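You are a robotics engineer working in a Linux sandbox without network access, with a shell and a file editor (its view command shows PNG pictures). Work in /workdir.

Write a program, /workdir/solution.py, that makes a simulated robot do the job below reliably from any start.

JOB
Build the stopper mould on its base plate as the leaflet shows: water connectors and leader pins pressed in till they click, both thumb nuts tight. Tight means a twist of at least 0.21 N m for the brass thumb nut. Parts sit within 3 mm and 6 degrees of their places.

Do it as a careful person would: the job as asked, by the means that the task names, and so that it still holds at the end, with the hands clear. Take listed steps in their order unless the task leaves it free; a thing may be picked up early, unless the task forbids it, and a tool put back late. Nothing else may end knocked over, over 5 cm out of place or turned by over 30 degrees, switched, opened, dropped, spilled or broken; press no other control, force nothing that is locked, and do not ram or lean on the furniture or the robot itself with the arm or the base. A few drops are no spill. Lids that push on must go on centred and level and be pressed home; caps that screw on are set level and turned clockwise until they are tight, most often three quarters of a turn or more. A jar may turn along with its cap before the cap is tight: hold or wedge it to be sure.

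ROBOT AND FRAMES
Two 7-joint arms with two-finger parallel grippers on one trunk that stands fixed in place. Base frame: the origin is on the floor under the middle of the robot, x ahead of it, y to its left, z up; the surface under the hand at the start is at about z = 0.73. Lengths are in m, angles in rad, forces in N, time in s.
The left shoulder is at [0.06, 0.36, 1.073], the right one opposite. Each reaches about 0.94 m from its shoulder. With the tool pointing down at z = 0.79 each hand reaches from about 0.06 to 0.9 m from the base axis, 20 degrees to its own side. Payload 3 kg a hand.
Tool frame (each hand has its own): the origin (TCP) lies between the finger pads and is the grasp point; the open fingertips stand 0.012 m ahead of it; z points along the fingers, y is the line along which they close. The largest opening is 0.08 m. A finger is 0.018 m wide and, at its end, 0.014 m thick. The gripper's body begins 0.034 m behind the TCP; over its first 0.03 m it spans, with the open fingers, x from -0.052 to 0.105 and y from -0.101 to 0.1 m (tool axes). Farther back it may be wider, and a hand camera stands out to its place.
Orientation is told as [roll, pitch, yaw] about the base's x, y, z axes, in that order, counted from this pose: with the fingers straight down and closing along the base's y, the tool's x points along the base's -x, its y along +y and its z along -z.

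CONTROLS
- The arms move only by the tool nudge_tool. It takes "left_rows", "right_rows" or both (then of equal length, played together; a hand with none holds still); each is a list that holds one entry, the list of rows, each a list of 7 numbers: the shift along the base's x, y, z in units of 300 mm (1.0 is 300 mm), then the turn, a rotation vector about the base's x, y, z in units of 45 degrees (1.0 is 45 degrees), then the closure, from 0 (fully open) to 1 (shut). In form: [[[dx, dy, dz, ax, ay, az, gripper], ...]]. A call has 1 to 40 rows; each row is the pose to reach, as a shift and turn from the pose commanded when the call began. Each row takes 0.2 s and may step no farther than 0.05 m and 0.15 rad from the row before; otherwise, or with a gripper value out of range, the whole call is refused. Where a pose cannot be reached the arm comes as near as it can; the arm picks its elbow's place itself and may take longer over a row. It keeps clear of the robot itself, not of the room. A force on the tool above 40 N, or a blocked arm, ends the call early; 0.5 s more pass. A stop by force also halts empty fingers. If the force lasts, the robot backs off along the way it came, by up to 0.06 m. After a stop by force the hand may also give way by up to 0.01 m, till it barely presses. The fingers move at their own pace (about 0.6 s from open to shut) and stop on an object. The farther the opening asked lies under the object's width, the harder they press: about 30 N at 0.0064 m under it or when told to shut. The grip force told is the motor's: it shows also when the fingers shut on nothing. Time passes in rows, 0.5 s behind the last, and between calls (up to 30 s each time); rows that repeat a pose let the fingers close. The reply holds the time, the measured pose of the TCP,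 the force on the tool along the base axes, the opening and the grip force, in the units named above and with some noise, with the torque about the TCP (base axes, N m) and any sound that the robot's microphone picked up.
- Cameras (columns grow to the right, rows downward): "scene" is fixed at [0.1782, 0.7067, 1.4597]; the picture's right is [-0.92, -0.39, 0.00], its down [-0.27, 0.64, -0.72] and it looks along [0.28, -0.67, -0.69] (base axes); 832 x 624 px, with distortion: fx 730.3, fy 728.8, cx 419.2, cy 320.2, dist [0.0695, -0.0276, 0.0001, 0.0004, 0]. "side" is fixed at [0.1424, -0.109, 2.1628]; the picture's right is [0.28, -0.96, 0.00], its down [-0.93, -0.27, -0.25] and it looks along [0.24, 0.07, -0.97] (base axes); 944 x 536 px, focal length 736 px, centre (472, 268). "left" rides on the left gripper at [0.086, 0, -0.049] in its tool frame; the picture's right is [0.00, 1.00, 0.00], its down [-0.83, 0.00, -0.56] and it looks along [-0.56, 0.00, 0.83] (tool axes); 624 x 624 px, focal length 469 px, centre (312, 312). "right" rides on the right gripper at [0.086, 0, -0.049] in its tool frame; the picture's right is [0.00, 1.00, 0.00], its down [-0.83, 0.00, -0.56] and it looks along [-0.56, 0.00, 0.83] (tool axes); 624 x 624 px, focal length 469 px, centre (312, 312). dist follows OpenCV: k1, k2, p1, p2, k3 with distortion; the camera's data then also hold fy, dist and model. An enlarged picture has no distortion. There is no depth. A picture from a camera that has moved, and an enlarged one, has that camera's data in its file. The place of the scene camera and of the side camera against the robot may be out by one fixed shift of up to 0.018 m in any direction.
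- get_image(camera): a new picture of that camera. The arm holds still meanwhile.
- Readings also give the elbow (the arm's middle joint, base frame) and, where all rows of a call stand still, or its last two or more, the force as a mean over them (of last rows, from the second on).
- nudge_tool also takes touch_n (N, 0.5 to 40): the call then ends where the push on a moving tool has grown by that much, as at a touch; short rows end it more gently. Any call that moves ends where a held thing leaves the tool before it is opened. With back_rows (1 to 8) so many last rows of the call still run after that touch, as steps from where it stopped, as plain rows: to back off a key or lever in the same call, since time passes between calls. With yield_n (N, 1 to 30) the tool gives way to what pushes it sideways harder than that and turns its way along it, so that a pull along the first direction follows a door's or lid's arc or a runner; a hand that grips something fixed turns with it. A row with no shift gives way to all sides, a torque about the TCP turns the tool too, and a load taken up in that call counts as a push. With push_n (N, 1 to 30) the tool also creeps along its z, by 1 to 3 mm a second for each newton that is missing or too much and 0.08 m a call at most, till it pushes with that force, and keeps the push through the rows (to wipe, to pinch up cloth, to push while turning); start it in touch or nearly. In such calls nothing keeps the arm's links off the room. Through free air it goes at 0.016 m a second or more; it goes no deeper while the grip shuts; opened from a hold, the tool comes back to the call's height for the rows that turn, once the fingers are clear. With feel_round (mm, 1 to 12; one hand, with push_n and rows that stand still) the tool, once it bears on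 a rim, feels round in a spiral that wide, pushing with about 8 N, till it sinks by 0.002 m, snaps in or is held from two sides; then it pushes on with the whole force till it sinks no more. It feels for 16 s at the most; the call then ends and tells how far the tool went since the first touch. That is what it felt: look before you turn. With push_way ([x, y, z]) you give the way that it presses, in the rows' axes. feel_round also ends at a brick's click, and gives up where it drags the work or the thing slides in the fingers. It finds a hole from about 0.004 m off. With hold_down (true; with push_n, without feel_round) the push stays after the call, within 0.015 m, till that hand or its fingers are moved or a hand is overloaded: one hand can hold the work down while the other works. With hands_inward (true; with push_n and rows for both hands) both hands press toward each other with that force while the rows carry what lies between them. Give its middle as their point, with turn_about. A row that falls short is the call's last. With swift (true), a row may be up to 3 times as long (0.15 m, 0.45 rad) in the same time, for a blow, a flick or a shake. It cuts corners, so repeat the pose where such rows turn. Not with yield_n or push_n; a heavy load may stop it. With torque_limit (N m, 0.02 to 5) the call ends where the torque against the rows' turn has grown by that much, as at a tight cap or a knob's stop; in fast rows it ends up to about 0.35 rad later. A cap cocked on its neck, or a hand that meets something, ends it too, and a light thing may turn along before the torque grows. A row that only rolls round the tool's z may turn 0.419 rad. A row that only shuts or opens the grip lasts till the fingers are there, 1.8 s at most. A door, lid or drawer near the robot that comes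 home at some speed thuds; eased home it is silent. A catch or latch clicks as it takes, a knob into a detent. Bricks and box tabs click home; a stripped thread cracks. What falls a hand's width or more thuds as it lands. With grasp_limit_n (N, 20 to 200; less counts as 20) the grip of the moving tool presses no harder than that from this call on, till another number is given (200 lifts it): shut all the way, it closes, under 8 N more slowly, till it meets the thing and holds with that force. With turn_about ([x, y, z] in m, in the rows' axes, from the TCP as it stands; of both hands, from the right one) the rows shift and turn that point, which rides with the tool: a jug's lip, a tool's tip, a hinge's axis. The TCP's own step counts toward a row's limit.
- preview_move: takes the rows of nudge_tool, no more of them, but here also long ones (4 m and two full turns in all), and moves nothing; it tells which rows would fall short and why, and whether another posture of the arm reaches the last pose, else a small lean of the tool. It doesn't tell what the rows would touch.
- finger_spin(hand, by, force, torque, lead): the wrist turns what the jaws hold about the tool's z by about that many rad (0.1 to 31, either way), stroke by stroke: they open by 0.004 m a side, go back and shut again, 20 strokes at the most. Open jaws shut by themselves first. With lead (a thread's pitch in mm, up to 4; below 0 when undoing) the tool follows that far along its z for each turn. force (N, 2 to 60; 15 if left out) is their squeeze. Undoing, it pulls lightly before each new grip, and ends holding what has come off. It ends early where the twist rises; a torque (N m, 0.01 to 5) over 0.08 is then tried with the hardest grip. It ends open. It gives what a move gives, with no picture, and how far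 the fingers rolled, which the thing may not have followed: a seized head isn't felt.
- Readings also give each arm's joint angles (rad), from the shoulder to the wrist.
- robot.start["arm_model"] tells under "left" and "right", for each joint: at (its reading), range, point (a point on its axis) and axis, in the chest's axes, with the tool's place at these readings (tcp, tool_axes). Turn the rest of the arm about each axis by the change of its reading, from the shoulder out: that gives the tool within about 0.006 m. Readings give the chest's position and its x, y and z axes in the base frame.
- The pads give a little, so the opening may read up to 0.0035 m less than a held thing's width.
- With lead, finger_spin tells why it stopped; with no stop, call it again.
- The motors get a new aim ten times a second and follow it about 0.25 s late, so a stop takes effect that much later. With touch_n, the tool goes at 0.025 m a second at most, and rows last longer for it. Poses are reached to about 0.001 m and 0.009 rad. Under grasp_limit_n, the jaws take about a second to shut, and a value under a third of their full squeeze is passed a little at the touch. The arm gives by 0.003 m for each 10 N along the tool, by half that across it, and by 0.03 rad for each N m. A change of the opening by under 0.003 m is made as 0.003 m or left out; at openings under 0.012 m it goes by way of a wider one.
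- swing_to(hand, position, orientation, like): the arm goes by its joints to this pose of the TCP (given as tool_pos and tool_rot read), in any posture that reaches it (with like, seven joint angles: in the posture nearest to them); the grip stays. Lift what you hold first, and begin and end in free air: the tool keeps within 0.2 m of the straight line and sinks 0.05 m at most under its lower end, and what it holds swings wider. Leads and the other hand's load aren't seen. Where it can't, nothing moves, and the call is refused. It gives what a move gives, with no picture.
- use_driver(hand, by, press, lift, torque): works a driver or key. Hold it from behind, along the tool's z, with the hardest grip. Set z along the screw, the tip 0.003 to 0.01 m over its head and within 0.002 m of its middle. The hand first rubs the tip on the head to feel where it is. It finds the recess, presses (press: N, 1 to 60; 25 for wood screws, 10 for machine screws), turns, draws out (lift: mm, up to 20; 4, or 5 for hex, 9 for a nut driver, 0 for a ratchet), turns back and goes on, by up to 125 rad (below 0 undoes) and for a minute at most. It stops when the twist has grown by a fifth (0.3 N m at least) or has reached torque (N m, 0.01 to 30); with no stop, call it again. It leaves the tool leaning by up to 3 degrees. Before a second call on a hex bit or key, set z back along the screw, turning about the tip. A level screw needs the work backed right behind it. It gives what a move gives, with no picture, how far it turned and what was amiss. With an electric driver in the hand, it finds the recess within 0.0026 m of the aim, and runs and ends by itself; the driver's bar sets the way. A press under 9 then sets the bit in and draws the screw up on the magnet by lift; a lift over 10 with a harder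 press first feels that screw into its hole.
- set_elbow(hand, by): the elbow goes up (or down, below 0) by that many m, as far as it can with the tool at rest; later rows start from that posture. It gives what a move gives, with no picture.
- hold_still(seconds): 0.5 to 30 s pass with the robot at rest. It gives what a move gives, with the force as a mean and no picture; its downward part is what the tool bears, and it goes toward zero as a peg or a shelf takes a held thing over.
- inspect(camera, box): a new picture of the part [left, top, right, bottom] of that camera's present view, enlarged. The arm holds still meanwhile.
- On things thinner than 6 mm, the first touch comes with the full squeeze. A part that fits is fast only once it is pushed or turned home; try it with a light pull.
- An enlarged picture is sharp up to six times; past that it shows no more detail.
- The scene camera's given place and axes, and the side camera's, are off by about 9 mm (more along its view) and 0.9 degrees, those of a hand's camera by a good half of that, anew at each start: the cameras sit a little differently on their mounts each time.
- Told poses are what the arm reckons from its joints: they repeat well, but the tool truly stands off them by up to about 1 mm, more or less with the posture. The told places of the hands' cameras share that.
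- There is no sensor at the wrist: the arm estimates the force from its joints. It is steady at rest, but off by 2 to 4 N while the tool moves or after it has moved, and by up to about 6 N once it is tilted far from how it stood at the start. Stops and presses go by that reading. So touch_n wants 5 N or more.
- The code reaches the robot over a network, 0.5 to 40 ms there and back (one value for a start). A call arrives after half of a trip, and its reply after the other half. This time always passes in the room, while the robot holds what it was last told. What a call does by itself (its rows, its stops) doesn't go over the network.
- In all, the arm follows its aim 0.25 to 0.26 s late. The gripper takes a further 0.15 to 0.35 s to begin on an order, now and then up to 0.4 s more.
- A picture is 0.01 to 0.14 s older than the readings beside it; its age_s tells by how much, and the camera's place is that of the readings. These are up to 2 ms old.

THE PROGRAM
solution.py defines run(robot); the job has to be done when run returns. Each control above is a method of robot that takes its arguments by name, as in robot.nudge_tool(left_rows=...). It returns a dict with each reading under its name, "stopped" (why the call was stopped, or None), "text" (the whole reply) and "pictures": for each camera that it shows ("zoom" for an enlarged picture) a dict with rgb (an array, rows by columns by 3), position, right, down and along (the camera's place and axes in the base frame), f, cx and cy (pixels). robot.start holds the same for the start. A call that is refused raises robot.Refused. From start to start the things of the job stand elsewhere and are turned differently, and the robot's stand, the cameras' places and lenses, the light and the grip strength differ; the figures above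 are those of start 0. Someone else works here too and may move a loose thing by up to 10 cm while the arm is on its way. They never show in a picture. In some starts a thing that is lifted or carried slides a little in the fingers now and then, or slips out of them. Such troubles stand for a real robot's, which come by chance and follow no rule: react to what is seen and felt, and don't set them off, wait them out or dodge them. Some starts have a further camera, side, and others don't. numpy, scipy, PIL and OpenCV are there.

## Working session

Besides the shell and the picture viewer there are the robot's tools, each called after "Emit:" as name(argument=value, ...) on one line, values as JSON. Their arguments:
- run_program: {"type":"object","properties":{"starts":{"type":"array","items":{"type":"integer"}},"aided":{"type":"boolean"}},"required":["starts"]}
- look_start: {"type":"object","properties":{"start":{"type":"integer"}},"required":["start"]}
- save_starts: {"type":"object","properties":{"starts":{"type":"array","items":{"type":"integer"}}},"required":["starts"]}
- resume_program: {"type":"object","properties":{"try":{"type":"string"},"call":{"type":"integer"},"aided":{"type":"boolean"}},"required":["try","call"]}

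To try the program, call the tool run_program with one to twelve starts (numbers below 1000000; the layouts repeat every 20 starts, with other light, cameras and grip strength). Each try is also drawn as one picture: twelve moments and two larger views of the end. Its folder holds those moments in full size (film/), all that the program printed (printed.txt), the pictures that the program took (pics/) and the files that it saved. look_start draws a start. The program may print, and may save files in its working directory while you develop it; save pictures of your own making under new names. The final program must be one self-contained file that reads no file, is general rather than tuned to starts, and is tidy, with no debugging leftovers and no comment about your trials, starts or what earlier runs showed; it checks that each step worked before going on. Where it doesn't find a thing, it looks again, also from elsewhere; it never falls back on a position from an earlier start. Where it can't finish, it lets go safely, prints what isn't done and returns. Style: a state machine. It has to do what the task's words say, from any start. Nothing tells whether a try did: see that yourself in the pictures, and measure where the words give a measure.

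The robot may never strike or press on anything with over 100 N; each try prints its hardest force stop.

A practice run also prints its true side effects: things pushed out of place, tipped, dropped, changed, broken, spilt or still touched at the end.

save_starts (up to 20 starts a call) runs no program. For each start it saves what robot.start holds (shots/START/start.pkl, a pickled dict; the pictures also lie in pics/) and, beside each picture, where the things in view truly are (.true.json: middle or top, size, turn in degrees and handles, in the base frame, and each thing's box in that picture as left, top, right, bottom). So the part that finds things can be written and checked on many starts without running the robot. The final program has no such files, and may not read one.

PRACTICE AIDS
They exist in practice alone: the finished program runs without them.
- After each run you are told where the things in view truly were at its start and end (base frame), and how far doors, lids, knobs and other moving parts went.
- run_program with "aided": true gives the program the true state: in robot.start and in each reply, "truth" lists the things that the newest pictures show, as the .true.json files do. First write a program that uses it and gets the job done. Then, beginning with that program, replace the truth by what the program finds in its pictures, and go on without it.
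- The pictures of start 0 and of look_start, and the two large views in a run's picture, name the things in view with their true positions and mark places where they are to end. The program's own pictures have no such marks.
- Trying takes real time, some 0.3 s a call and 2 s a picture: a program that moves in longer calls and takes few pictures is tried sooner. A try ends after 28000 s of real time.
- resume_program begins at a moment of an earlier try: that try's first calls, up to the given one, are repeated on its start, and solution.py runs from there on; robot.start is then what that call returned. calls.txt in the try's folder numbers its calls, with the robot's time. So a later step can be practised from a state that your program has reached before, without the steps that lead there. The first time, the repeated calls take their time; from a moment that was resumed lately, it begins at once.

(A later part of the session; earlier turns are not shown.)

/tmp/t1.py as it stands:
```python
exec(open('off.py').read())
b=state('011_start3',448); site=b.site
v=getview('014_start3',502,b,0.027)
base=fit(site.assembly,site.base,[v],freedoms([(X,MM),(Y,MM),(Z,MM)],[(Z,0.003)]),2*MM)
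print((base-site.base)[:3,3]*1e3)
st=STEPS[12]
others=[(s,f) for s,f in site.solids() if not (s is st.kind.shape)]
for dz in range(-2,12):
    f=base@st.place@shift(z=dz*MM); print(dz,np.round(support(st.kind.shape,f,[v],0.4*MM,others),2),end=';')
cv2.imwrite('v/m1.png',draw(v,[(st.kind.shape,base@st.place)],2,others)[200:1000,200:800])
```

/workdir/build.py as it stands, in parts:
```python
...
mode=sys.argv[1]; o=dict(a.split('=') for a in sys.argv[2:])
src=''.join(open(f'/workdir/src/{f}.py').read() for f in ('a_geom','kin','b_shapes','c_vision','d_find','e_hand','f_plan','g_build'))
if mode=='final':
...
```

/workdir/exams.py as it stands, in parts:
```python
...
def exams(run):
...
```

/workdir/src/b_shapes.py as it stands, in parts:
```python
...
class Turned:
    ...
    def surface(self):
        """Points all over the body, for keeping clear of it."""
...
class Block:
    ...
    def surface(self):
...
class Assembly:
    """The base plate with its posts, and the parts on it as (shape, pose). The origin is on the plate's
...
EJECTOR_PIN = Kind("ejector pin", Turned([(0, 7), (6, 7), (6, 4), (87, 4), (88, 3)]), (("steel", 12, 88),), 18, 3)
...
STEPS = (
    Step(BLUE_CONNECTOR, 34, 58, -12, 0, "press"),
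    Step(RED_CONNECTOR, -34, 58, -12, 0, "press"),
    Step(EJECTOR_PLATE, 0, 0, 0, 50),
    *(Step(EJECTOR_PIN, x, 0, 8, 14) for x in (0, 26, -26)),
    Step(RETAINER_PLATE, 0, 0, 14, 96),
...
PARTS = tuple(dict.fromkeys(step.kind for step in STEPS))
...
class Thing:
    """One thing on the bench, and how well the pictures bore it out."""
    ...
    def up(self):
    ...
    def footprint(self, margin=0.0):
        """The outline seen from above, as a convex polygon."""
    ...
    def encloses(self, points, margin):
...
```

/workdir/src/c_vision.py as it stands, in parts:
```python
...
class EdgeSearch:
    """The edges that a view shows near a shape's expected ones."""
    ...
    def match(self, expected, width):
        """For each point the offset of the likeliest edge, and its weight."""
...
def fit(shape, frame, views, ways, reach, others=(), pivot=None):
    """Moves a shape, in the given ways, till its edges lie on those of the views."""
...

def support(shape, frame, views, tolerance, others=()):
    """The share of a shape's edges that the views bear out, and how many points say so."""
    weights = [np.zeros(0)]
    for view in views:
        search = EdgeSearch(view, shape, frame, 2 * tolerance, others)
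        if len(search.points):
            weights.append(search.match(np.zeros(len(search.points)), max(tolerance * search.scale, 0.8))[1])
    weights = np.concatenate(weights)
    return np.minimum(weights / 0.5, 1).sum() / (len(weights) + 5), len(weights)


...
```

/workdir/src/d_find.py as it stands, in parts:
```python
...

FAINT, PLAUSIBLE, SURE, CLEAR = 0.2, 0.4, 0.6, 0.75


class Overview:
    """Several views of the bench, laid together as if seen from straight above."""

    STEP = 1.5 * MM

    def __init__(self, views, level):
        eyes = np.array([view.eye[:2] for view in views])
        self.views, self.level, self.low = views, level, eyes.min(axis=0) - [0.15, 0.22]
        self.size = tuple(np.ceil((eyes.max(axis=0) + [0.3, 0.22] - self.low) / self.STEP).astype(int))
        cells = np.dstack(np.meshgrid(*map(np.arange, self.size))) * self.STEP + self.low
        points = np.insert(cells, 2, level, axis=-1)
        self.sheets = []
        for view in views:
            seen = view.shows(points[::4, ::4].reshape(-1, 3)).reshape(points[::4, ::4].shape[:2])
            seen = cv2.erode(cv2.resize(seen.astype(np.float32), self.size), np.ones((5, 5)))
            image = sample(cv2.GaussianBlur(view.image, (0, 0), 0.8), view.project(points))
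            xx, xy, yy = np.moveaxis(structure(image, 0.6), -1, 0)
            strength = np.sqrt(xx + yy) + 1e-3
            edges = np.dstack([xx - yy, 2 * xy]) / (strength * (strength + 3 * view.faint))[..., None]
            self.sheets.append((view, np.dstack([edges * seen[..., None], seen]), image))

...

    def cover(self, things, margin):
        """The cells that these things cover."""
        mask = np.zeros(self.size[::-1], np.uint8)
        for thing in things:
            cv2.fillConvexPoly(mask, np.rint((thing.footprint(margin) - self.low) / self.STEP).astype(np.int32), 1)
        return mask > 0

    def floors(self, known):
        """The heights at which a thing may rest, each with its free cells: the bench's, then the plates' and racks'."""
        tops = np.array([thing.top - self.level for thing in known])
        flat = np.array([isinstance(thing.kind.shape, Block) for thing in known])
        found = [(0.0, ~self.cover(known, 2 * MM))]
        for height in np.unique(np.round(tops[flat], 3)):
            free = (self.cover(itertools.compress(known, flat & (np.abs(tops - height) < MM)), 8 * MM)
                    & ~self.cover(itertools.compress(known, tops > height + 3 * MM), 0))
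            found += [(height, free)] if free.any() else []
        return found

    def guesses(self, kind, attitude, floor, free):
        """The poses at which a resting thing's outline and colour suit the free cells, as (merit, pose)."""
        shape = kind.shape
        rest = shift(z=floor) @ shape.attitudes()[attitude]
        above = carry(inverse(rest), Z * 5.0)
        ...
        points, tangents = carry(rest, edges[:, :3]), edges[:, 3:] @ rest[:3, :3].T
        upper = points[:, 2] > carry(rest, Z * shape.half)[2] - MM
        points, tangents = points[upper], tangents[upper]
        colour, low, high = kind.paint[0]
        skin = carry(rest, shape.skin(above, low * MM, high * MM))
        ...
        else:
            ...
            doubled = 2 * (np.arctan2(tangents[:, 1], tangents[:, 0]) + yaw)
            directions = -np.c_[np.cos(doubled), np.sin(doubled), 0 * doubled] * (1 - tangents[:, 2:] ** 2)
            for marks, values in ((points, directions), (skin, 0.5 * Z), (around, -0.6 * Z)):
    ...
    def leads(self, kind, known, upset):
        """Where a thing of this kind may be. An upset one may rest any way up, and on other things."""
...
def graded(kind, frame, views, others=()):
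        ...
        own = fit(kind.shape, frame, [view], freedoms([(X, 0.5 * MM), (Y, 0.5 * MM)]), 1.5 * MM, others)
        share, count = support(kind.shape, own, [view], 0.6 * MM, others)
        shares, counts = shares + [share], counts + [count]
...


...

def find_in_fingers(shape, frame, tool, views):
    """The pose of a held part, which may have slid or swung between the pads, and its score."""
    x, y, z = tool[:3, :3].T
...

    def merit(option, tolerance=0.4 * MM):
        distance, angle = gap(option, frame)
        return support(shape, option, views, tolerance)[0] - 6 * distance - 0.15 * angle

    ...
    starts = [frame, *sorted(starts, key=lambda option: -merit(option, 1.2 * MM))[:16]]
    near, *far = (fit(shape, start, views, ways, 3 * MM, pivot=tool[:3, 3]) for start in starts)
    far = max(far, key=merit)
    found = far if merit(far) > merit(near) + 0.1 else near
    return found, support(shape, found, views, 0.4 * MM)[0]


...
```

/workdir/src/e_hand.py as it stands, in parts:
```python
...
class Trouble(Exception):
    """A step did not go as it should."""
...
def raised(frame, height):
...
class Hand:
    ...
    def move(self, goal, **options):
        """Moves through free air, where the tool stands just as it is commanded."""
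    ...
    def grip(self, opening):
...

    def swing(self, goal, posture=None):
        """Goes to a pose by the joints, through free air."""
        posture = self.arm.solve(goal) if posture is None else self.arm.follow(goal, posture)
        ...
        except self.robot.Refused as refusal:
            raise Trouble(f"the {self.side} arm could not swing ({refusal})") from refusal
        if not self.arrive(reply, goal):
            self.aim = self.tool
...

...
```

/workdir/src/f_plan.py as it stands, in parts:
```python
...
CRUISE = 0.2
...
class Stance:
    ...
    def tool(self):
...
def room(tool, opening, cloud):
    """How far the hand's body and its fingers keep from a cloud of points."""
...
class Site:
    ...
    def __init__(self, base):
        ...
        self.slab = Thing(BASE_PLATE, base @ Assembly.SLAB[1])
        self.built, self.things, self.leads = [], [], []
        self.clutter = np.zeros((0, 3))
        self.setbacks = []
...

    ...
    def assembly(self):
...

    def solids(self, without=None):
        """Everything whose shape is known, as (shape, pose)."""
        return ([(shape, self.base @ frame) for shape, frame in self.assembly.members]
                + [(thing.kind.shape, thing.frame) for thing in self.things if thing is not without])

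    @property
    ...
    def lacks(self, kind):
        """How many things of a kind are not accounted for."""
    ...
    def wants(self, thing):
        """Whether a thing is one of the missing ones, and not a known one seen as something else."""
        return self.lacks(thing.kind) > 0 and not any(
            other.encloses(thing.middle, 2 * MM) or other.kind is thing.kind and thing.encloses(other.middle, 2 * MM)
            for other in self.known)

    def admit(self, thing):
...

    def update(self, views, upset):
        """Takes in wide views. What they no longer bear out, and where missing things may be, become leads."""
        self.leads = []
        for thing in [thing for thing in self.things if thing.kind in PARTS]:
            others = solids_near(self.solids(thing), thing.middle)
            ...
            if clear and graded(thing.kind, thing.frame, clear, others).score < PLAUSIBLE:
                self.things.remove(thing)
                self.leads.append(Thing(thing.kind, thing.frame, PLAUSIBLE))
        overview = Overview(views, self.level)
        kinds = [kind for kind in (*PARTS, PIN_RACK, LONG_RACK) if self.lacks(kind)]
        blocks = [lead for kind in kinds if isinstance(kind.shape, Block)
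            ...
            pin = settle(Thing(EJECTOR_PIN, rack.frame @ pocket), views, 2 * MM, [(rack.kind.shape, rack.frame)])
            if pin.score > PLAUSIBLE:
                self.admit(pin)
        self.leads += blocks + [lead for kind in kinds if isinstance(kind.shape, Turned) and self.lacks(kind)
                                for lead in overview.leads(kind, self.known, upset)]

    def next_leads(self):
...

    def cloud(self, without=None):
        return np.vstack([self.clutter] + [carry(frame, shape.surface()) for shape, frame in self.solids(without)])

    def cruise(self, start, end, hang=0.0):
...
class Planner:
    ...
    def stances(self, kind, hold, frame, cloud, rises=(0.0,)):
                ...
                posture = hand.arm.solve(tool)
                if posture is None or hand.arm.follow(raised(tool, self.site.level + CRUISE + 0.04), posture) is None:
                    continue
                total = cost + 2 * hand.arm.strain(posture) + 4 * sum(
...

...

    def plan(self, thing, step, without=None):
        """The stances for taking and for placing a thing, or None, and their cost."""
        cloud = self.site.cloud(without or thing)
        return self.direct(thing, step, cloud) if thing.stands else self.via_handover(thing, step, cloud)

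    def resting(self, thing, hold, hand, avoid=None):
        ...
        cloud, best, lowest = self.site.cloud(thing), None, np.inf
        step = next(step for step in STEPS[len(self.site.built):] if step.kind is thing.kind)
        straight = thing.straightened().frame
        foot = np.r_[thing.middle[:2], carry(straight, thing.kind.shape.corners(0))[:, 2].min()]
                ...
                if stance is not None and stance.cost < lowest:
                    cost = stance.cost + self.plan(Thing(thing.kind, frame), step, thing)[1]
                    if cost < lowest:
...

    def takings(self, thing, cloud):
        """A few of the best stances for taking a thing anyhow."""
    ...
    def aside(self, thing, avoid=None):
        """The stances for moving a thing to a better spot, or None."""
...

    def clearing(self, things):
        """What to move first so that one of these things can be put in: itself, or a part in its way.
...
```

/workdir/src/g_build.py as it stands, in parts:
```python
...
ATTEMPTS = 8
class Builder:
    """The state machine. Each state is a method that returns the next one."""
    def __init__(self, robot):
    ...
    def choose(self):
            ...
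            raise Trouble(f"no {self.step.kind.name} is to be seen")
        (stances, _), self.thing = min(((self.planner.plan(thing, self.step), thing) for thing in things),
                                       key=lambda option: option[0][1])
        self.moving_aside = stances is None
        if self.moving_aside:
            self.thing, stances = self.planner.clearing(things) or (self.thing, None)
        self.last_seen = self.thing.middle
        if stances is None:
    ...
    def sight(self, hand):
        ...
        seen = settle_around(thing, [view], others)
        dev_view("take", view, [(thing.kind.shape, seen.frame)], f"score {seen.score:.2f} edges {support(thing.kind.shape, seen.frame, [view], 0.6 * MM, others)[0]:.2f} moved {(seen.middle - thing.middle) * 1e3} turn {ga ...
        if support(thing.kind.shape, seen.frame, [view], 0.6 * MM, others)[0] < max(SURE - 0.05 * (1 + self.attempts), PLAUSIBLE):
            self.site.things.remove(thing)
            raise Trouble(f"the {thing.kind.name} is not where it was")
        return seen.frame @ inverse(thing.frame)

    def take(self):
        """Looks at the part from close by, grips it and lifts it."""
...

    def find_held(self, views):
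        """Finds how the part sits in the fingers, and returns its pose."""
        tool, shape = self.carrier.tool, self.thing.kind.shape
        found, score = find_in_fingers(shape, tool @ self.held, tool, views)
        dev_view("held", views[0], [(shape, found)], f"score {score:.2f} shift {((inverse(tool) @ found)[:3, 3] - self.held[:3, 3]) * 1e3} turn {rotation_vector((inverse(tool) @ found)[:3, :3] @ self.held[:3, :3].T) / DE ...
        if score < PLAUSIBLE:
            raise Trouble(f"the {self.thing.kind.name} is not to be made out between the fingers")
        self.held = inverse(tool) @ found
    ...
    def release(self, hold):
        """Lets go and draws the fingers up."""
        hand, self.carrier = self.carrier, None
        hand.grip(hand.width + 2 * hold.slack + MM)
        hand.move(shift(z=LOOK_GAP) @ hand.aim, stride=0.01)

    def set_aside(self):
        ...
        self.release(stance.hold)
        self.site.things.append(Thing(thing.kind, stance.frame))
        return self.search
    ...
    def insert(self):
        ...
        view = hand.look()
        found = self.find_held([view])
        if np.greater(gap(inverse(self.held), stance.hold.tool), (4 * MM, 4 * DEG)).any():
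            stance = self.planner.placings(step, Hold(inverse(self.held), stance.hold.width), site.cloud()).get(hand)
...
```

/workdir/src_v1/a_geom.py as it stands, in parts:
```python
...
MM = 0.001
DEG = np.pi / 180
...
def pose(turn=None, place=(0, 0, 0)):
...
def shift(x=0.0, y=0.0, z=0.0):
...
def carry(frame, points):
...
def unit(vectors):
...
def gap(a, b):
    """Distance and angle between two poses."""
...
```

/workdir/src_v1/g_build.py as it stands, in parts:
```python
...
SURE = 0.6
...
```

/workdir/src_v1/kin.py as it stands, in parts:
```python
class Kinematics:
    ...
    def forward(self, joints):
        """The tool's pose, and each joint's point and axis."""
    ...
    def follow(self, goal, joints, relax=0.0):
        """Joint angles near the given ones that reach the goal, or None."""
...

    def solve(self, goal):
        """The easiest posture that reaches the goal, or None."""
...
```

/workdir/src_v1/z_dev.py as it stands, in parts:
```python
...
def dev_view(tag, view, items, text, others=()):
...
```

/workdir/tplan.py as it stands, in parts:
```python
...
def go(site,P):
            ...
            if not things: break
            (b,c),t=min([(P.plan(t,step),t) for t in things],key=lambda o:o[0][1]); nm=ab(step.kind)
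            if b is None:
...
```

```bash
cd /workdir && cat > p.py <<'EOF'
import re
def sub(f,a,b,n=1):
    p=f'/workdir/src/{f}.py'; s=open(p).read(); assert s.count(a)==n,(f,a[:60],s.count(a)); open(p,'w').write(s.replace(a,b))
EOF
cat > t.py <<'EOF'
exec(open('p.py').read())
# --- balanced support
sub('c_vision','''def support(shape, frame, views, tolerance, others=()):
    """The share of a shape's edges that the views bear out, and how many points say so."""
    weights = [np.zeros(0)]
    for view in views:
        search = EdgeSearch(view, shape, frame, 2 * tolerance, others)
        if len(search.points):
            weights.append(search.match(np.zeros(len(search.points)), max(tolerance * search.scale, 0.8))[1])
    weights = np.concatenate(weights)
    return np.minimum(weights / 0.5, 1).sum() / (len(weights) + 5), len(weights)
''','''def rarity(directions):
    """Weights of mean 1 under which each direction counts alike, however many edges have it."""
    weights = 1 / np.maximum(np.sum(np.abs(directions @ directions.T) > 0.97, axis=1), 4)
    return weights / weights.mean()


def support(shape, frame, views, tolerance, others=(), even=False):
    """The share of a shape's edges that the views bear out, and how many points say so.
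    In an even count one long straight edge doesn't make up for the rest."""
    shares = [np.zeros(0)]
    for view in views:
        search = EdgeSearch(view, shape, frame, 2 * tolerance, others)
        if len(search.points):
            weights = search.match(np.zeros(len(search.points)), max(tolerance * search.scale, 0.8))[1]
            shares.append(np.minimum(weights / 0.5, 1) * (rarity(search.normals) if even else 1))
    shares = np.concatenate(shares)
    return shares.sum() / (len(shares) + 5), len(shares)
''')
sub('d_find','share, count = support(kind.shape, own, [view], 0.6 * MM, others)','share, count = support(kind.shape, own, [view], 0.6 * MM, others, even=True)')
sub('d_find','0.2, 0.4, 0.6, 0.75','0.2, 0.4, 0.6, 0.7')
# --- overview: area, layer of the widest rim
sub('d_find','''    def __init__(self, views, level):
''','''    def __init__(self, views, level, area):
''')
sub('d_find','''        self.sheets = []
''','''        self.within = ~self.cover([]) if area is None else cv2.distanceTransform(
            np.uint8(~self.cover([area])), cv2.DIST_L2, 3) < STRAY / self.STEP
        self.sheets = []
''')
sub('d_find','''    def cover(self, things, margin):
        """The cells that these things cover."""
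        mask = np.zeros(self.size[::-1], np.uint8)
        for thing in things:
            cv2.fillConvexPoly(mask, np.rint((thing.footprint(margin) - self.low) / self.STEP).astype(np.int32), 1)
''','''    def cover(self, polygons):
        """The cells that these polygons cover."""
        mask = np.zeros(self.size[::-1], np.uint8)
        for polygon in polygons:
            cv2.fillConvexPoly(mask, np.rint((polygon - self.low) / self.STEP).astype(np.int32), 1)
''')
sub('d_find','''        found = [(0.0, ~self.cover(known, 2 * MM))]
        for height in np.unique(np.round(tops[flat], 3)):
            free = (self.cover(itertools.compress(known, flat & (np.abs(tops - height) < MM)), 8 * MM)
                    & ~self.cover(itertools.compress(known, tops > height + 3 * MM), 0))
            found += [(height, free)] if free.any() else []
        return found
''','''        found = [(0.0, self.within & ~self.cover(thing.footprint(2 * MM) for thing in known))]
        for height in np.unique(np.round(tops[flat], 3)):
            under, over = (itertools.compress(known, chosen)
                           for chosen in (flat & (np.abs(tops - height) < MM), tops > height + 3 * MM))
            found.append((height, self.cover(thing.footprint(8 * MM) for thing in under)
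                          & ~self.cover(thing.footprint() for thing in over)))
        return [(height, free) for height, free in found if free.any()]
''')
sub('d_find','''FAINT, PLAUSIBLE, SURE, CLEAR = 0.2, 0.4, 0.6, 0.7
''','''FAINT, PLAUSIBLE, SURE, CLEAR = 0.2, 0.4, 0.6, 0.7
STRAY = 0.15
''')
sub('d_find','''    """Several views of the bench, laid together as if seen from straight above."""''','''    """Several views of the bench, laid together as if seen from straight above.
    Things are looked for only so far as they may stray from an area, if one is given."""''')
sub('d_find','''        upper = points[:, 2] > carry(rest, Z * shape.half)[2] - MM
        points, tangents = points[upper], tangents[upper]
''','''        if isinstance(shape, Turned) and attitude != "lying":
            radii = np.hypot(points[:, 0], points[:, 1])
            plain = np.abs(points[:, 2] - points[radii > 0.9 * radii.max(), 2].max()) < 3 * MM
        else:
            plain = points[:, 2] > carry(rest, Z * shape.half)[2] - MM
        points, tangents = points[plain], tangents[plain]
        weights = np.sqrt(rarity(tangents))[:, None] * (1 - tangents[:, 2:] ** 2)
''')
sub('d_find','''0 * doubled] * (1 - tangents[:, 2:] ** 2)''','''0 * doubled] * weights''')
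sub('d_find','''def find_in_fingers(shape, frame, tool, views):
    """The pose of a held part, which may have slid or swung between the pads, and its score."""''','''def find_in_fingers(shape, frame, tool, views, others):
    """The pose of a held part, which may have slid or swung between the pads, or None."""''')
sub('d_find','''        return support(shape, option, views, tolerance)[0] - 6''','''        return support(shape, option, views, tolerance, others)[0] - 6''')
sub('d_find','''fit(shape, start, views, ways, 3 * MM, pivot=tool[:3, 3])''','''fit(shape, start, views, ways, 3 * MM, others, tool[:3, 3])''')
sub('d_find','''    found = far if merit(far) > merit(near) + 0.1 else near
    return found, support(shape, found, views, 0.4 * MM)[0]
''','''    dev_view("held", views[0], [(shape, near)], f"near {merit(near):.2f} far {merit(far):.2f} {np.array(gap(far, frame)) / (MM, DEG)} shift {(near[:3, 3] - frame[:3, 3]) @ tool[:3, :3] * 1e3} turn {gap(near, frame)[1] / DEG:.1f}", others)  # DEV
    if merit(far) > max(merit(near) + 0.1, 0.75 * PLAUSIBLE):
        return far
    return near if merit(near) > FAINT else None
''')
sub('g_build','''        found, score = find_in_fingers(shape, tool @ self.held, tool, views)
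''','''        found = find_in_fingers(shape, tool @ self.held, tool, views, others)
''')
s=open('src/g_build.py').read(); s=re.sub(r'        dev_view\("held".*\n','',s); open('src/g_build.py','w').write(s)
sub('g_build','''        if score < PLAUSIBLE:
            raise Trouble(f"the {self.thing.kind.name} is not to be made''','''        if found is None:
            raise Trouble(f"the {self.thing.kind.name} is not to be made''')
sub('g_build','''    def find_held(self, views):''','''    def find_held(self, views, others=()):''')
sub('g_build','''        found = self.find_held([view])
''','''        tall = [(shape, frame) for shape, frame in site.mould() if shape.height > 0.06]
        found = self.find_held([view], tall)
''')
# --- wrist room
sub('kin','''    def solve(self, goal):''','''    def room(self, joints, cloud):
        """How far the forearm and the wrist keep from a cloud of points."""
        _, points, axes = self.forward(joints)
        forearm = points[4] + np.outer((0, 0.2, 0.4), points[3] - points[4])
        balls = (forearm[:, None] + np.outer((-0.07, 0, 0.07), axes[5])).reshape(-1, 3)
        cloud = cloud[cloud[:, 2] > balls[:, 2].min() - 0.08]
        return np.linalg.norm(cloud[:, None] - balls, axis=2).min(initial=1) - 0.06

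    def solve(self, goal):''')
sub('f_plan','''                if posture is None or hand.arm.follow(raised(tool, self.site.level + CRUISE + 0.04), posture) is None:
''','''                if (posture is None or hand.arm.room(posture, cloud) < 0.015
                        or hand.arm.follow(raised(tool, self.site.level + CRUISE + 0.04), posture) is None):
''')
# --- swing fallback
sub('e_hand','''    def swing(self, goal, posture=None):
        """Goes to a pose by the joints, through free air."""''','''    def swing(self, goal, posture=None, retry=True):
        """Goes to a pose by the joints, through free air; where that is refused, straight for half of the way."""''')
sub('e_hand','''            raise Trouble(f"the {self.side} arm could not swing ({refusal})") from refusal
''','''            if not retry:
                raise Trouble(f"the {self.side} arm could not swing ({refusal})") from refusal
            halfway = self.arm.forward((self.joints + posture) / 2)[0]
            self.move(pose(halfway[:3, :3], (self.aim[:3, 3] + goal[:3, 3]) / 2))
            self.swing(goal, posture, retry=False)
            return
''')
# --- site
sub('f_plan','''        self.built, self.things, self.leads = [], [], []
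''','''        self.built, self.things, self.leads, self.phantoms = [], [], [], []
''')
sub('f_plan','''    def solids(self, without=None):
        """Everything whose shape is known, as (shape, pose)."""
        return ([(shape, self.base @ frame) for shape, frame in self.assembly.members]
                + [(thing.kind.shape, thing.frame) for thing in self.things if thing is not without])
''','''    def mould(self, step=None):
        """The assembly as (shape, pose): as it stands, or as it will when a step comes up."""
        steps = self.built if step is None else STEPS[:STEPS.index(step)]
        members = Assembly([(each.kind.shape, each.place) for each in steps]).members
        return [(shape, self.base @ frame) for shape, frame in members]

    def solids(self, *without, step=None):
        """Everything whose shape is known, as (shape, pose)."""
        return self.mould(step) + [(thing.kind.shape, thing.frame) for thing in self.things if thing not in without]

    def step_for(self, kind):
        return next(step for step in STEPS[len(self.built):] if step.kind is kind)
''')
sub('f_plan','''        return self.lacks(thing.kind) > 0 and not any(
            other.encloses(thing.middle, 2 * MM) or other.kind is thing.kind and thing.encloses(other.middle, 2 * MM)
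            for other in self.known)
''','''        return self.lacks(thing.kind) > 0 and not any(
            other.encloses(thing.middle, 2 * MM) or other.kind is thing.kind and thing.encloses(other.middle, 2 * MM)
            for other in self.known + [phantom for phantom in self.phantoms if phantom.kind is thing.kind])
''')
sub('f_plan','''    def update(self, views, upset):
        """Takes in wide views. What they no longer bear out, and where missing things may be, become leads."""
        self.leads = []
''','''    def doubt(self, thing):
        """Makes a thing a lead, the first to be followed up."""
        self.things.remove(thing)
        self.leads.append(Thing(thing.kind, thing.frame, 1.0))

    def update(self, views, upset):
        """Takes in wide views. What they no longer bear out, and where missing things may be, become leads."""
''')
sub('f_plan','''                self.things.remove(thing)
                self.leads.append(Thing(thing.kind, thing.frame, PLAUSIBLE))
        overview = Overview(views, self.level)
''','''                self.doubt(thing)
        overview = Overview(views, self.level, self.area)
''')
sub('f_plan','''    def cloud(self, without=None):
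        return np.vstack([self.clutter] + [carry(frame, shape.surface()) for shape, frame in self.solids(without)])
''','''    def cloud(self, *without, step=None):
        solids = self.solids(*without, step=step)
        return np.vstack([self.clutter] + [carry(frame, shape.surface()) for shape, frame in solids])
''')
sub('f_plan','''    def plan(self, thing, step, without=None):
        """The stances for taking and for placing a thing, or None, and their cost."""
        cloud = self.site.cloud(without or thing)
''','''    def plan(self, thing, without=None):
        """The stances for taking and for placing a thing when its turn comes, or None, and their cost."""
        step = self.site.step_for(thing.kind)
        cloud = self.site.cloud(without or thing, step=step)
''')
sub('f_plan','''        step = next(step for step in STEPS[len(self.site.built):] if step.kind is thing.kind)
''','')
sub('f_plan','self.plan(Thing(thing.kind, frame), step, thing)[1]','self.plan(Thing(thing.kind, frame), thing)[1]')
sub('f_plan','''    def clearing(self, things):''','''    def foresight(self):
        """A part that the growing mould would shut in, with the stances for moving it away; or None."""
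        site = self.site
        parts = [thing for thing in site.things if thing.kind in PARTS]
        for thing in parts:
            step = site.step_for(thing.kind)
            if (step is not STEPS[len(site.built)] and site.slab.encloses(thing.middle, 0.12)
                    and not self.takings(thing, site.cloud(*parts, step=step)) and (stances := self.aside(thing))):
                return thing, stances
        return None

    def clearing(self, things):''')
sub('g_build','''        (stances, _), self.thing = min(((self.planner.plan(thing, self.step), thing) for thing in things),
                                       key=lambda option: option[0][1])
        self.moving_aside = stances is None
        if self.moving_aside:
            self.thing, stances = self.planner.clearing(things) or (self.thing, None)
''','''        (stances, _), self.thing = min(((self.planner.plan(thing), thing) for thing in things),
                                       key=lambda option: option[0][1])
        early = self.planner.foresight() if self.attempts < ATTEMPTS / 2 else None
        self.moving_aside = early is not None or stances is None
        if self.moving_aside:
            self.thing, stances = early or self.planner.clearing(things) or (self.thing, None)
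''')
sub('g_build','''        if support(thing.kind.shape, seen.frame, [view], 0.6 * MM, others)[0] < max(SURE - 0.05 * (1 + self.attempts), PLAUSIBLE):
            self.site.things.remove(thing)
''','''        needed = PLAUSIBLE if gap(seen.frame, thing.frame)[0] < 2.5 * MM else SURE
        if support(thing.kind.shape, seen.frame, [view], 0.6 * MM, others, even=True)[0] < needed:
            self.site.doubt(thing)
''')
sub('g_build','edges {support(thing.kind.shape, seen.frame, [view], 0.6 * MM, others)[0]:.2f}','edges {support(thing.kind.shape, seen.frame, [view], 0.6 * MM, others, True)[0]:.2f}')
sub('g_build','''        self.site.things.remove(thing)
        self.site.setbacks.append((hand.side, tool))
        hand.move(tool, stride=5 * MM, touch_n=8)
        hand.grip(0)
''','''        self.site.doubt(thing)
        self.site.setbacks.append((hand.side, tool))
        hand.move(tool, stride=5 * MM, touch_n=8)
        hand.grip(0)
        if hand.width < 2 * MM and thing.score < SURE:
            self.site.phantoms.append(thing)
''')
sub('g_build','''        hand, self.carrier = self.carrier, None
''','''        hand, self.carrier = self.carrier, None
        self.site.leads.clear()
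''')
sub('g_build','''self.site.things.append(Thing(thing.kind, stance.frame))''','''self.site.things.append(Thing(thing.kind, stance.frame, SURE))''')
EOF
python3 t.py && sed -i 's/P.plan(t,step)/P.plan(t)/' tplan.py && python3 build.py dev && export OMP_NUM_THREADS=1 OPENBLAS_NUM_THREADS=1 && (python3 t1.py 0 4 > /tmp/o0 2>&1 & python3 t1.py 1 4 > /tmp/o1 2>&1; wait); cat /tmp/o0 /tmp/o1
```

```text
2122 lines
017_start0 34s rb:0.95 bep:0.94 rb:0.93 bcp:0.91 rrp:0.88 scp:0.82 pr?:0.75 lr?:0.73 ep:0.84 ep:0.70 ep:0.67 
     tn:0.90 rs:0.89 tnX:0.88 rs:0.81 cc:0.81 cc:0.71 cc:0.67 lpX:0.64 lp:0.63 bc:0.60 rc:0.53 lpX:0.28 lpX:0.26 LACKS ['lp', 'tn']
015_start1 34s rb:0.95 bep:0.94 rrp:0.91 rb:0.90 bcp:0.86 scp:0.85 pr?:0.80 lr?:0.78 ep:0.85 ep:0.78 ep:0.68 
     tn:0.92 tnX:0.91 cc:0.87 cc:0.82 rs:0.81 rs:0.79 cc:0.78 bc:0.72 lp:0.69 lpX:0.68 rc:0.63 tnX:0.21 tnX:0.20 lpX:0.20 LACKS ['lp', 'tn']
006_start5 29s bep:0.88 rb:0.88 rb:0.87 rrp:0.86 bcp:0.85 pr?:0.78 scp:0.77 lr?:0.76 ep:0.61 ep:0.77 ep:0.44 
     rs:0.98 tn:0.88 cc:0.86 rs:0.84 tnX:0.82 cc:0.79 cc:0.66 bc:0.60 lpX:0.59 rc:0.58 lp:0.56 lpX:0.30 lpX:0.21 LACKS ['lp', 'tn']
007_start3 29s rb:0.96 bep:0.94 rb:0.91 rrp:0.89 scp:0.85 lr?:0.82 pr?:0.82 bcp:0.80 ep:0.65 ep:0.71 ep:0.60 
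     tn:0.92 rs:0.89 tnX:0.89 cc:0.88 rs:0.85 cc:0.77 lpX:0.73 lp:0.71 bc:0.71 cc:0.71 rc:0.65 lpX:0.22 lpX:0.20 LACKS ['lp', 'tn']
007_start9 28s rb:0.95 rb:0.92 rrp:0.91 bcp:0.84 scp:0.83 pr?:0.80 lr?:0.79 bep:0.68 ep:0.50 ep:0.59 ep:0.46 
     tnX:0.92 tn:0.89 rs:0.85 cc:0.83 cc:0.80 rs:0.79 cc:0.74 bc:0.69 lpX:0.66 rc:0.64 lp:0.45 lpX:0.32 lpX:0.31 lpX:0.24 lpX:0.22 tnX:0.21 lpX:0.20 LACKS ['lp', 'tn']
017_start2 35s rb:0.91 bep:0.89 rrp:0.87 rb:0.83 bcp:0.82 scp:0.80 pr?:0.69 lr?:0.68 ep:0.43 ep:0.46 ep:0.46 
     tnX:0.88 cc:0.85 rs:0.83 tn:0.83 rs:0.78 cc:0.66 lpX:0.57 cc:0.54 rc:0.46 lp:0.45 bcX:0.45 lpX:0.28 lpX:0.23 lpX:0.23 lpX:0.22 LACKS ['bc', 'lp', 'tn']
015_start4 34s rb:0.92 bep:0.91 bcp:0.91 rrp:0.84 lr?:0.82 pr?:0.80 scp:0.77 rb:0.75 ep:0.80 ep:0.85 ep:0.78 
     tnX:0.95 tn:0.90 rs:0.87 cc:0.84 rs:0.83 cc:0.82 cc:0.81 bc:0.73 lpX:0.66 lp:0.63 rc:0.62 lpX:0.25 lpX:0.24 tnX:0.22 tnX:0.20 LACKS ['lp', 'tn']
007_start10 29s rrp:0.92 rb:0.91 bep:0.90 rb:0.90 pr?:0.83 bcp:0.83 scp:0.81 lr?:0.76 ep:0.67 ep:0.62 ep:0.66 
     tnX:0.94 tn:0.90 cc:0.88 rs:0.86 cc:0.77 rs:0.77 cc:0.72 bc:0.67 lpX:0.62 lp:0.62 rc:0.61 lpX:0.24 lpX:0.24 lpX:0.24 lpX:0.22 tnX:0.22 lpX:0.20 LACKS ['lp', 'tn']
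007_start6 29s bep:0.95 rb:0.95 rb:0.91 rrp:0.89 scp:0.83 bcp:0.81 pr?:0.78 lr?:0.75 ep:0.62 ep:0.71 ep:0.57 
     tn:0.95 tnX:0.94 rs:0.82 cc:0.82 cc:0.81 rs:0.78 cc:0.76 bc:0.68 rc:0.61 lpX:0.56 lp:0.52 lpX:0.30 lpX:0.29 tnX:0.26 lpX:0.25 lpX:0.23 lpX:0.23 lpX:0.21 LACKS ['lp', 'tn']
```

```bash
cd /workdir && cat > t.py <<'EOF'
exec(open('p.py').read())
sub('f_plan','''            if pin.score > PLAUSIBLE:
                self.admit(pin)
''','''            if pin.score > PLAUSIBLE:
                self.admit(pin)
            elif pin.score > FAINT:
                self.leads.append(Thing(EJECTOR_PIN, pin.frame, SURE))
''')
EOF
python3 t.py; cat > stress.py <<'EOF'


_take, _dropped = Builder.take, set()
def take(self):
    nxt = _take(self)
    key = len(self.site.built)
    rng = np.random.default_rng([key, int(abs(self.site.base[0, 3]) * 1e7) % 10007])
    if nxt != self.choose and key not in _dropped and rng.random() < DROP:
        _dropped.add(key)
        hand = self.carrier
        h = rng.choice([0.0, 0.05, 0.1, 0.15, 0.16])
        way = unit((self.site.base[:3, 3] - hand.aim[:3, 3]) * [1, 1, 0]) * rng.uniform(0, 0.06) * (h > 0.12)
        if h:
            hand.move(shift(z=h) @ hand.aim)
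            hand.move(shift(*way) @ hand.aim)
        hand.grip(hand.width + 0.012)
        raise Trouble(f"DROP {self.thing.kind.name} from {h + 0.03:.2f} at {hand.tool[:2, 3] * 1e3}")
    return nxt
Builder.take = take
DROP = 0.5
EOF
python3 build.py dev extra=stress.py
```

```text
2144 lines
```

Emit:
run_program(starts=[2,14,16,18], aided=true)

```text
start 2: the program ran to its end; ended at 1303 s after 810 calls; force stops 0; side effects: none; picture: runs/019_start2/film.png
truly, at the start (base frame, m): black ejector plate middle [0.405, 0.227, 0.737], turned -91.0 degrees; red retainer plate middle [0.399, 0.031, 0.735], turned -105.0 degrees; silver core plate middle [0.591, 0.253, 0.739], turned -94.0 degrees; blue clamp plate middle [0.772, 0.328, 0.735], turned 155.0 degrees; ejector pin middle [0.69, -0.167, 0.779], turned -90.0 degrees; copper core middle [0.696, -0.048, 0.747], turned -28.0 degrees; ejector pin middle [0.69, -0.212, 0.779], turned -90.0 degrees; copper core middle [0.765, -0.354, 0.747], turned -56.0 degrees; ejector pin middle [0.69, -0.257, 0.779], turned -90.0 degrees; copper core middle [0.423, -0.414, 0.747], turned 133.0 degrees; yellow return spring middle [0.517, -0.185, 0.742], turned 25.0 degrees; green riser block middle [0.511, 0.433, 0.755], turned 168.0 degrees; yellow return spring middle [0.468, -0.072, 0.742], turned -123.0 degrees; green riser block middle [0.509, 0.268, 0.755], turned 86.0 degrees; black leader pin middle [0.548, -0.359, 0.738], turned -11.0 degrees; brass thumb nut middle [0.641, -0.354, 0.744], turned 50.0 degrees
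truly, at the end (base frame, m): black ejector plate middle [0.56, 0.01, 0.753], turned -90.0 degrees; red retainer plate middle [0.399, 0.031, 0.735], turned -105.0 degrees; silver core plate middle [0.591, 0.253, 0.739], turned -94.0 degrees; blue clamp plate middle [0.772, 0.328, 0.735], turned 155.0 degrees; ejector pin middle [0.559, 0.009, 0.798], turned -70.0 degrees; copper core middle [0.696, -0.048, 0.747], turned -28.0 degrees; ejector pin middle [0.559, 0.035, 0.798], turned -49.0 degrees; copper core middle [0.765, -0.354, 0.747], turned -56.0 degrees; ejector pin middle [0.633, -0.25, 0.736], turned -1.0 degrees; copper core middle [0.423, -0.414, 0.747], turned 133.0 degrees; yellow return spring middle [0.517, -0.185, 0.742], turned 25.0 degrees; green riser block middle [0.511, 0.433, 0.755], turned 168.0 degrees; yellow return spring middle [0.468, -0.072, 0.742], turned -123.0 degrees; green riser block middle [0.509, 0.268, 0.755], turned 86.0 degrees; black leader pin middle [0.548, -0.359, 0.738], turned -11.0 degrees; brass thumb nut middle [0.641, -0.354, 0.744], turned 50.0 degrees
#182 take: DROP red connector from 0.18 at [605.2 -61. ]
#278 take: DROP black ejector plate from 0.18 at [436.  182.4]
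#321 take: DROP ejector pin from 0.03 at [ 689.3 -165.6]
#375 take: DROP ejector pin from 0.08 at [ 689.8 -255.9]
#451 choose: no ejector pin is to be seen
#538 take: the ejector pin is not where it was
#573 take: the ejector pin is not where it was
#612 take: the ejector pin is not where it was
#655 take: the ejector pin is not where it was
#702 take: the ejector pin is not where it was
#753 take: the ejector pin is not where it was
#808 take: the ejector pin is not where it was
#810 Not done: ejector pin, red retainer plate, return spring, return spring, riser block, riser block, silver core plate, leader pin, leader pin, copper c

start 14: the program ran to its end; ended at 1198 s after 746 calls; force stops 0; side effects: none; picture: runs/019_start14/film.png
truly, at the start (base frame, m): black ejector plate middle [0.474, 0.219, 0.737], turned -56.0 degrees; red retainer plate middle [0.466, 0.414, 0.735], turned -135.0 degrees; silver core plate middle [0.641, 0.388, 0.739], turned -102.0 degrees; blue clamp plate middle [0.675, -0.01, 0.735], turned 82.0 degrees; ejector pin middle [0.69, -0.167, 0.779], turned -90.0 degrees; copper core middle [0.46, -0.28, 0.747], turned 108.0 degrees; ejector pin middle [0.69, -0.212, 0.779], turned -90.0 degrees; copper core middle [0.72, -0.353, 0.747], turned 117.0 degrees; ejector pin middle [0.69, -0.257, 0.779], turned -90.0 degrees; copper core middle [0.555, -0.338, 0.747], turned -57.0 degrees; yellow return spring middle [0.544, -0.189, 0.742], turned 69.0 degrees; green riser block middle [0.58, 0.201, 0.755], turned 171.0 degrees; yellow return spring middle [0.41, 0.115, 0.742], turned -70.0 degrees; green riser block middle [0.689, 0.21, 0.755], turned -109.0 degrees; black leader pin middle [0.457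, -0.415, 0.738], turned -148.0 degrees; brass thumb nut middle [0.437, 0.017, 0.744], turned -64.0 degrees
truly, at the end (base frame, m): black ejector plate middle [0.56, 0.01, 0.753], turned -90.0 degrees; red retainer plate middle [0.466, 0.414, 0.735], turned -135.0 degrees; silver core plate middle [0.641, 0.388, 0.739], turned -102.0 degrees; blue clamp plate middle [0.675, -0.01, 0.735], turned 82.0 degrees; ejector pin middle [0.56, 0.01, 0.798], turned -71.0 degrees; copper core middle [0.46, -0.28, 0.747], turned 108.0 degrees; ejector pin middle [0.56, 0.036, 0.798], turned -49.0 degrees; copper core middle [0.72, -0.353, 0.747], turned 117.0 degrees; ejector pin middle [0.629, -0.195, 0.749], turned 37.0 degrees; copper core middle [0.555, -0.338, 0.747], turned -57.0 degrees; yellow return spring middle [0.544, -0.189, 0.742], turned 69.0 degrees; green riser block middle [0.58, 0.201, 0.755], turned 171.0 degrees; yellow return spring middle [0.41, 0.115, 0.742], turned -70.0 degrees; green riser block middle [0.689, 0.21, 0.755], turned -109.0 degrees; black leader pin middle [0.457, -0.415, 0.738], turned -148.0 degrees; brass thumb nut middle [0.437, 0.017, 0.744], turned -64.0 degrees
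#151 set_aside: the right arm's swing was cut short (stopped (right hand): the held thing left the tool; the commanded pose is now the measured one)
#311 take: DROP ejector pin from 0.18 at [ 667.3 -210.5]
#387 choose: no ejector pin is to be seen
#474 take: the ejector pin is not where it was
#509 take: the ejector pin is not where it was
#548 take: the ejector pin is not where it was
#591 take: the ejector pin is not where it was
#638 take: the ejector pin is not where it was
#689 take: the ejector pin is not where it was
#744 take: the ejector pin is not where it was
#746 Not done: ejector pin, red retainer plate, return spring, return spring, riser block, riser block, silver core plate, leader pin, leader pin, copper c

start 16: the program ran to its end; ended at 845 s after 443 calls; force stops 0; side effects: none; picture: runs/019_start16/film.png
truly, at the start (base frame, m): black ejector plate middle [0.242, 0.183, 0.737], turned -77.0 degrees; red retainer plate middle [0.378, 0.294, 0.735], turned -95.0 degrees; silver core plate middle [0.482, 0.363, 0.739], turned -75.0 degrees; blue clamp plate middle [0.569, 0.12, 0.735], turned -91.0 degrees; ejector pin middle [0.54, -0.117, 0.779], turned -90.0 degrees; copper core middle [0.412, -0.402, 0.747], turned -1.0 degrees; ejector pin middle [0.54, -0.162, 0.779], turned -90.0 degrees; copper core middle [0.347, -0.18, 0.747], turned 173.0 degrees; ejector pin middle [0.54, -0.207, 0.779], turned -90.0 degrees; copper core middle [0.295, -0.066, 0.747], turned -166.0 degrees; yellow return spring middle [0.365, -0.257, 0.742], turned -101.0 degrees; green riser block middle [0.258, 0.403, 0.755], turned 1.0 degrees; yellow return spring middle [0.497, 0.043, 0.742], turned 151.0 degrees; green riser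 block middle [0.392, 0.421, 0.755], turned -1.0 degrees; black leader pin middle [0.308, 0.013, 0.738], turned 88.0 degrees; brass thumb nut middle [0.22, 0.006, 0.744], turned -32.0 degrees
truly, at the end (base frame, m): black ejector plate middle [0.41, 0.06, 0.753], turned -90.0 degrees; red retainer plate middle [0.41, 0.06, 0.765], turned -90.0 degrees; silver core plate middle [0.482, 0.363, 0.739], turned -75.0 degrees; blue clamp plate middle [0.569, 0.12, 0.735], turned -91.0 degrees; ejector pin middle [0.41, 0.06, 0.798], turned -71.0 degrees; copper core middle [0.412, -0.402, 0.747], turned -1.0 degrees; ejector pin middle [0.41, 0.086, 0.798], turned -50.0 degrees; copper core middle [0.347, -0.18, 0.747], turned 173.0 degrees; ejector pin middle [0.41, 0.034, 0.798], turned -71.0 degrees; copper core middle [0.295, -0.066, 0.747], turned -166.0 degrees; yellow return spring middle [0.41, 0.009, 0.782], turned -71.0 degrees; green riser block middle [0.258, 0.403, 0.755], turned 1.0 degrees; yellow return spring middle [0.41, 0.11, 0.782], turned 102.0 degrees; green riser block middle [0.392, 0.421, 0.755], turned -1.0 degrees; black leader pin middle [0.308, 0.013, 0.738], turned 88.0 degrees; brass thumb nut middle [0.22, 0.006, 0.744], turned -32.0 degrees
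#153 take: DROP red connector from 0.08 at [560.  -54.7]
#354 take: the right arm could not swing (it found no way there; nothing moved)
#365 take: the right arm could not swing (it found no way there; nothing moved)
#376 take: the right arm could not swing (it found no way there; nothing moved)
#387 take: the right arm could not swing (it found no way there; nothing moved)
#398 take: the right arm could not swing (it found no way there; nothing moved)
#409 take: the right arm could not swing (it found no way there; nothing moved)
#420 take: the right arm could not swing (it found no way there; nothing moved)
#431 take: the right arm could not swing (it found no way there; nothing moved)
#442 take: the right arm could not swing (it found no way there; nothing moved)
#443 Not done: riser block, riser block, silver core plate, leader pin, leader pin, copper core, copper core, copper core, blue clamp plate, thumb nut, thu

start 18: the program ran to its end; ended at 1135 s after 653 calls; force stops 0; side effects: none; picture: runs/019_start18/film.png
truly, at the start (base frame, m): black ejector plate middle [0.419, 0.365, 0.737], turned 78.0 degrees; red retainer plate middle [0.706, 0.246, 0.735], turned -123.0 degrees; silver core plate middle [0.521, 0.418, 0.739], turned -94.0 degrees; blue clamp plate middle [0.735, 0.507, 0.735], turned -120.0 degrees; ejector pin middle [0.69, -0.017, 0.779], turned -90.0 degrees; copper core middle [0.518, -0.179, 0.747], turned -92.0 degrees; ejector pin middle [0.69, -0.062, 0.779], turned -90.0 degrees; copper core middle [0.689, -0.165, 0.747], turned -71.0 degrees; ejector pin middle [0.69, -0.107, 0.779], turned -90.0 degrees; copper core middle [0.647, 0.114, 0.747], turned -61.0 degrees; yellow return spring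 middle [0.424, 0.009, 0.742], turned 89.0 degrees; green riser block middle [0.416, 0.225, 0.755], turned 56.0 degrees; yellow return spring middle [0.459, -0.197, 0.742], turned 8.0 degrees; green riser block middle [0.491, 0.616, 0.755], turned -108.0 degrees; black leader pin middle [0.382, 0.08, 0.738], turned -11.0 degrees; brass thumb nut middle [0.717, 0.133, 0.744], turned -75.0 degrees
truly, at the end (base frame, m): black ejector plate middle [0.56, 0.16, 0.753], turned -90.0 degrees; red retainer plate middle [0.706, 0.246, 0.735], turned -123.0 degrees; silver core plate middle [0.532, 0.427, 0.739], turned -49.0 degrees; blue clamp plate middle [0.735, 0.507, 0.735], turned -120.0 degrees; ejector pin middle [0.664, 0.056, 0.736], turned -177.0 degrees; copper core middle [0.518, -0.179, 0.747], turned -92.0 degrees; ejector pin middle [0.56, 0.186, 0.798], turned -51.0 degrees; copper core middle [0.689, -0.165, 0.747], turned -71.0 degrees; ejector pin middle [0.56, 0.16, 0.798], turned -71.0 degrees; copper core middle [0.647, 0.114, 0.747], turned -61.0 degrees; yellow return spring middle [0.424, 0.009, 0.742], turned 89.0 degrees; green riser block middle [0.466, -0.089, 0.755], turned 11.0 degrees; yellow return spring middle [0.459, -0.197, 0.742], turned 8.0 degrees; green riser block middle [0.491, 0.616, 0.755], turned -108.0 degrees; black leader pin middle [0.382, 0.08, 0.738], turned -11.0 degrees; brass thumb nut middle [0.717, 0.133, 0.744], turned -75.0 degrees
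#121 take: DROP blue connector from 0.08 at [715.3  72.5]
#217 take: DROP black ejector plate from 0.13 at [419.2 366.8]
#238 carry_over: the left hand was held up (stopped in row 5 (left hand): the held thing left the tool; the commanded pose is now the measured one)
#278 take: DROP ejector pin from 0.18 at [673.8   4.7]
#340 choose: no ejector pin is to be seen
#413 take: the ejector pin is not where it was
#447 take: the left hand does not hold the ejector pin as it should
#491 take: DROP riser block from 0.13 at [416.3 225.1]
#615 set_aside: the left hand was held up (stopped in row 3 (left hand): the held thing left the tool; the commanded pose is now the measured one)
#628 choose: there is no way to take the ejector pin
#636 choose: there is no way to take the ejector pin
#644 choose: there is no way to take the ejector pin
#652 choose: there is no way to take the ejector pin
#653 Not done: ejector pin, red retainer plate, return spring, return spring, riser block, riser block, silver core plate, leader pin, leader pin, copper c
```

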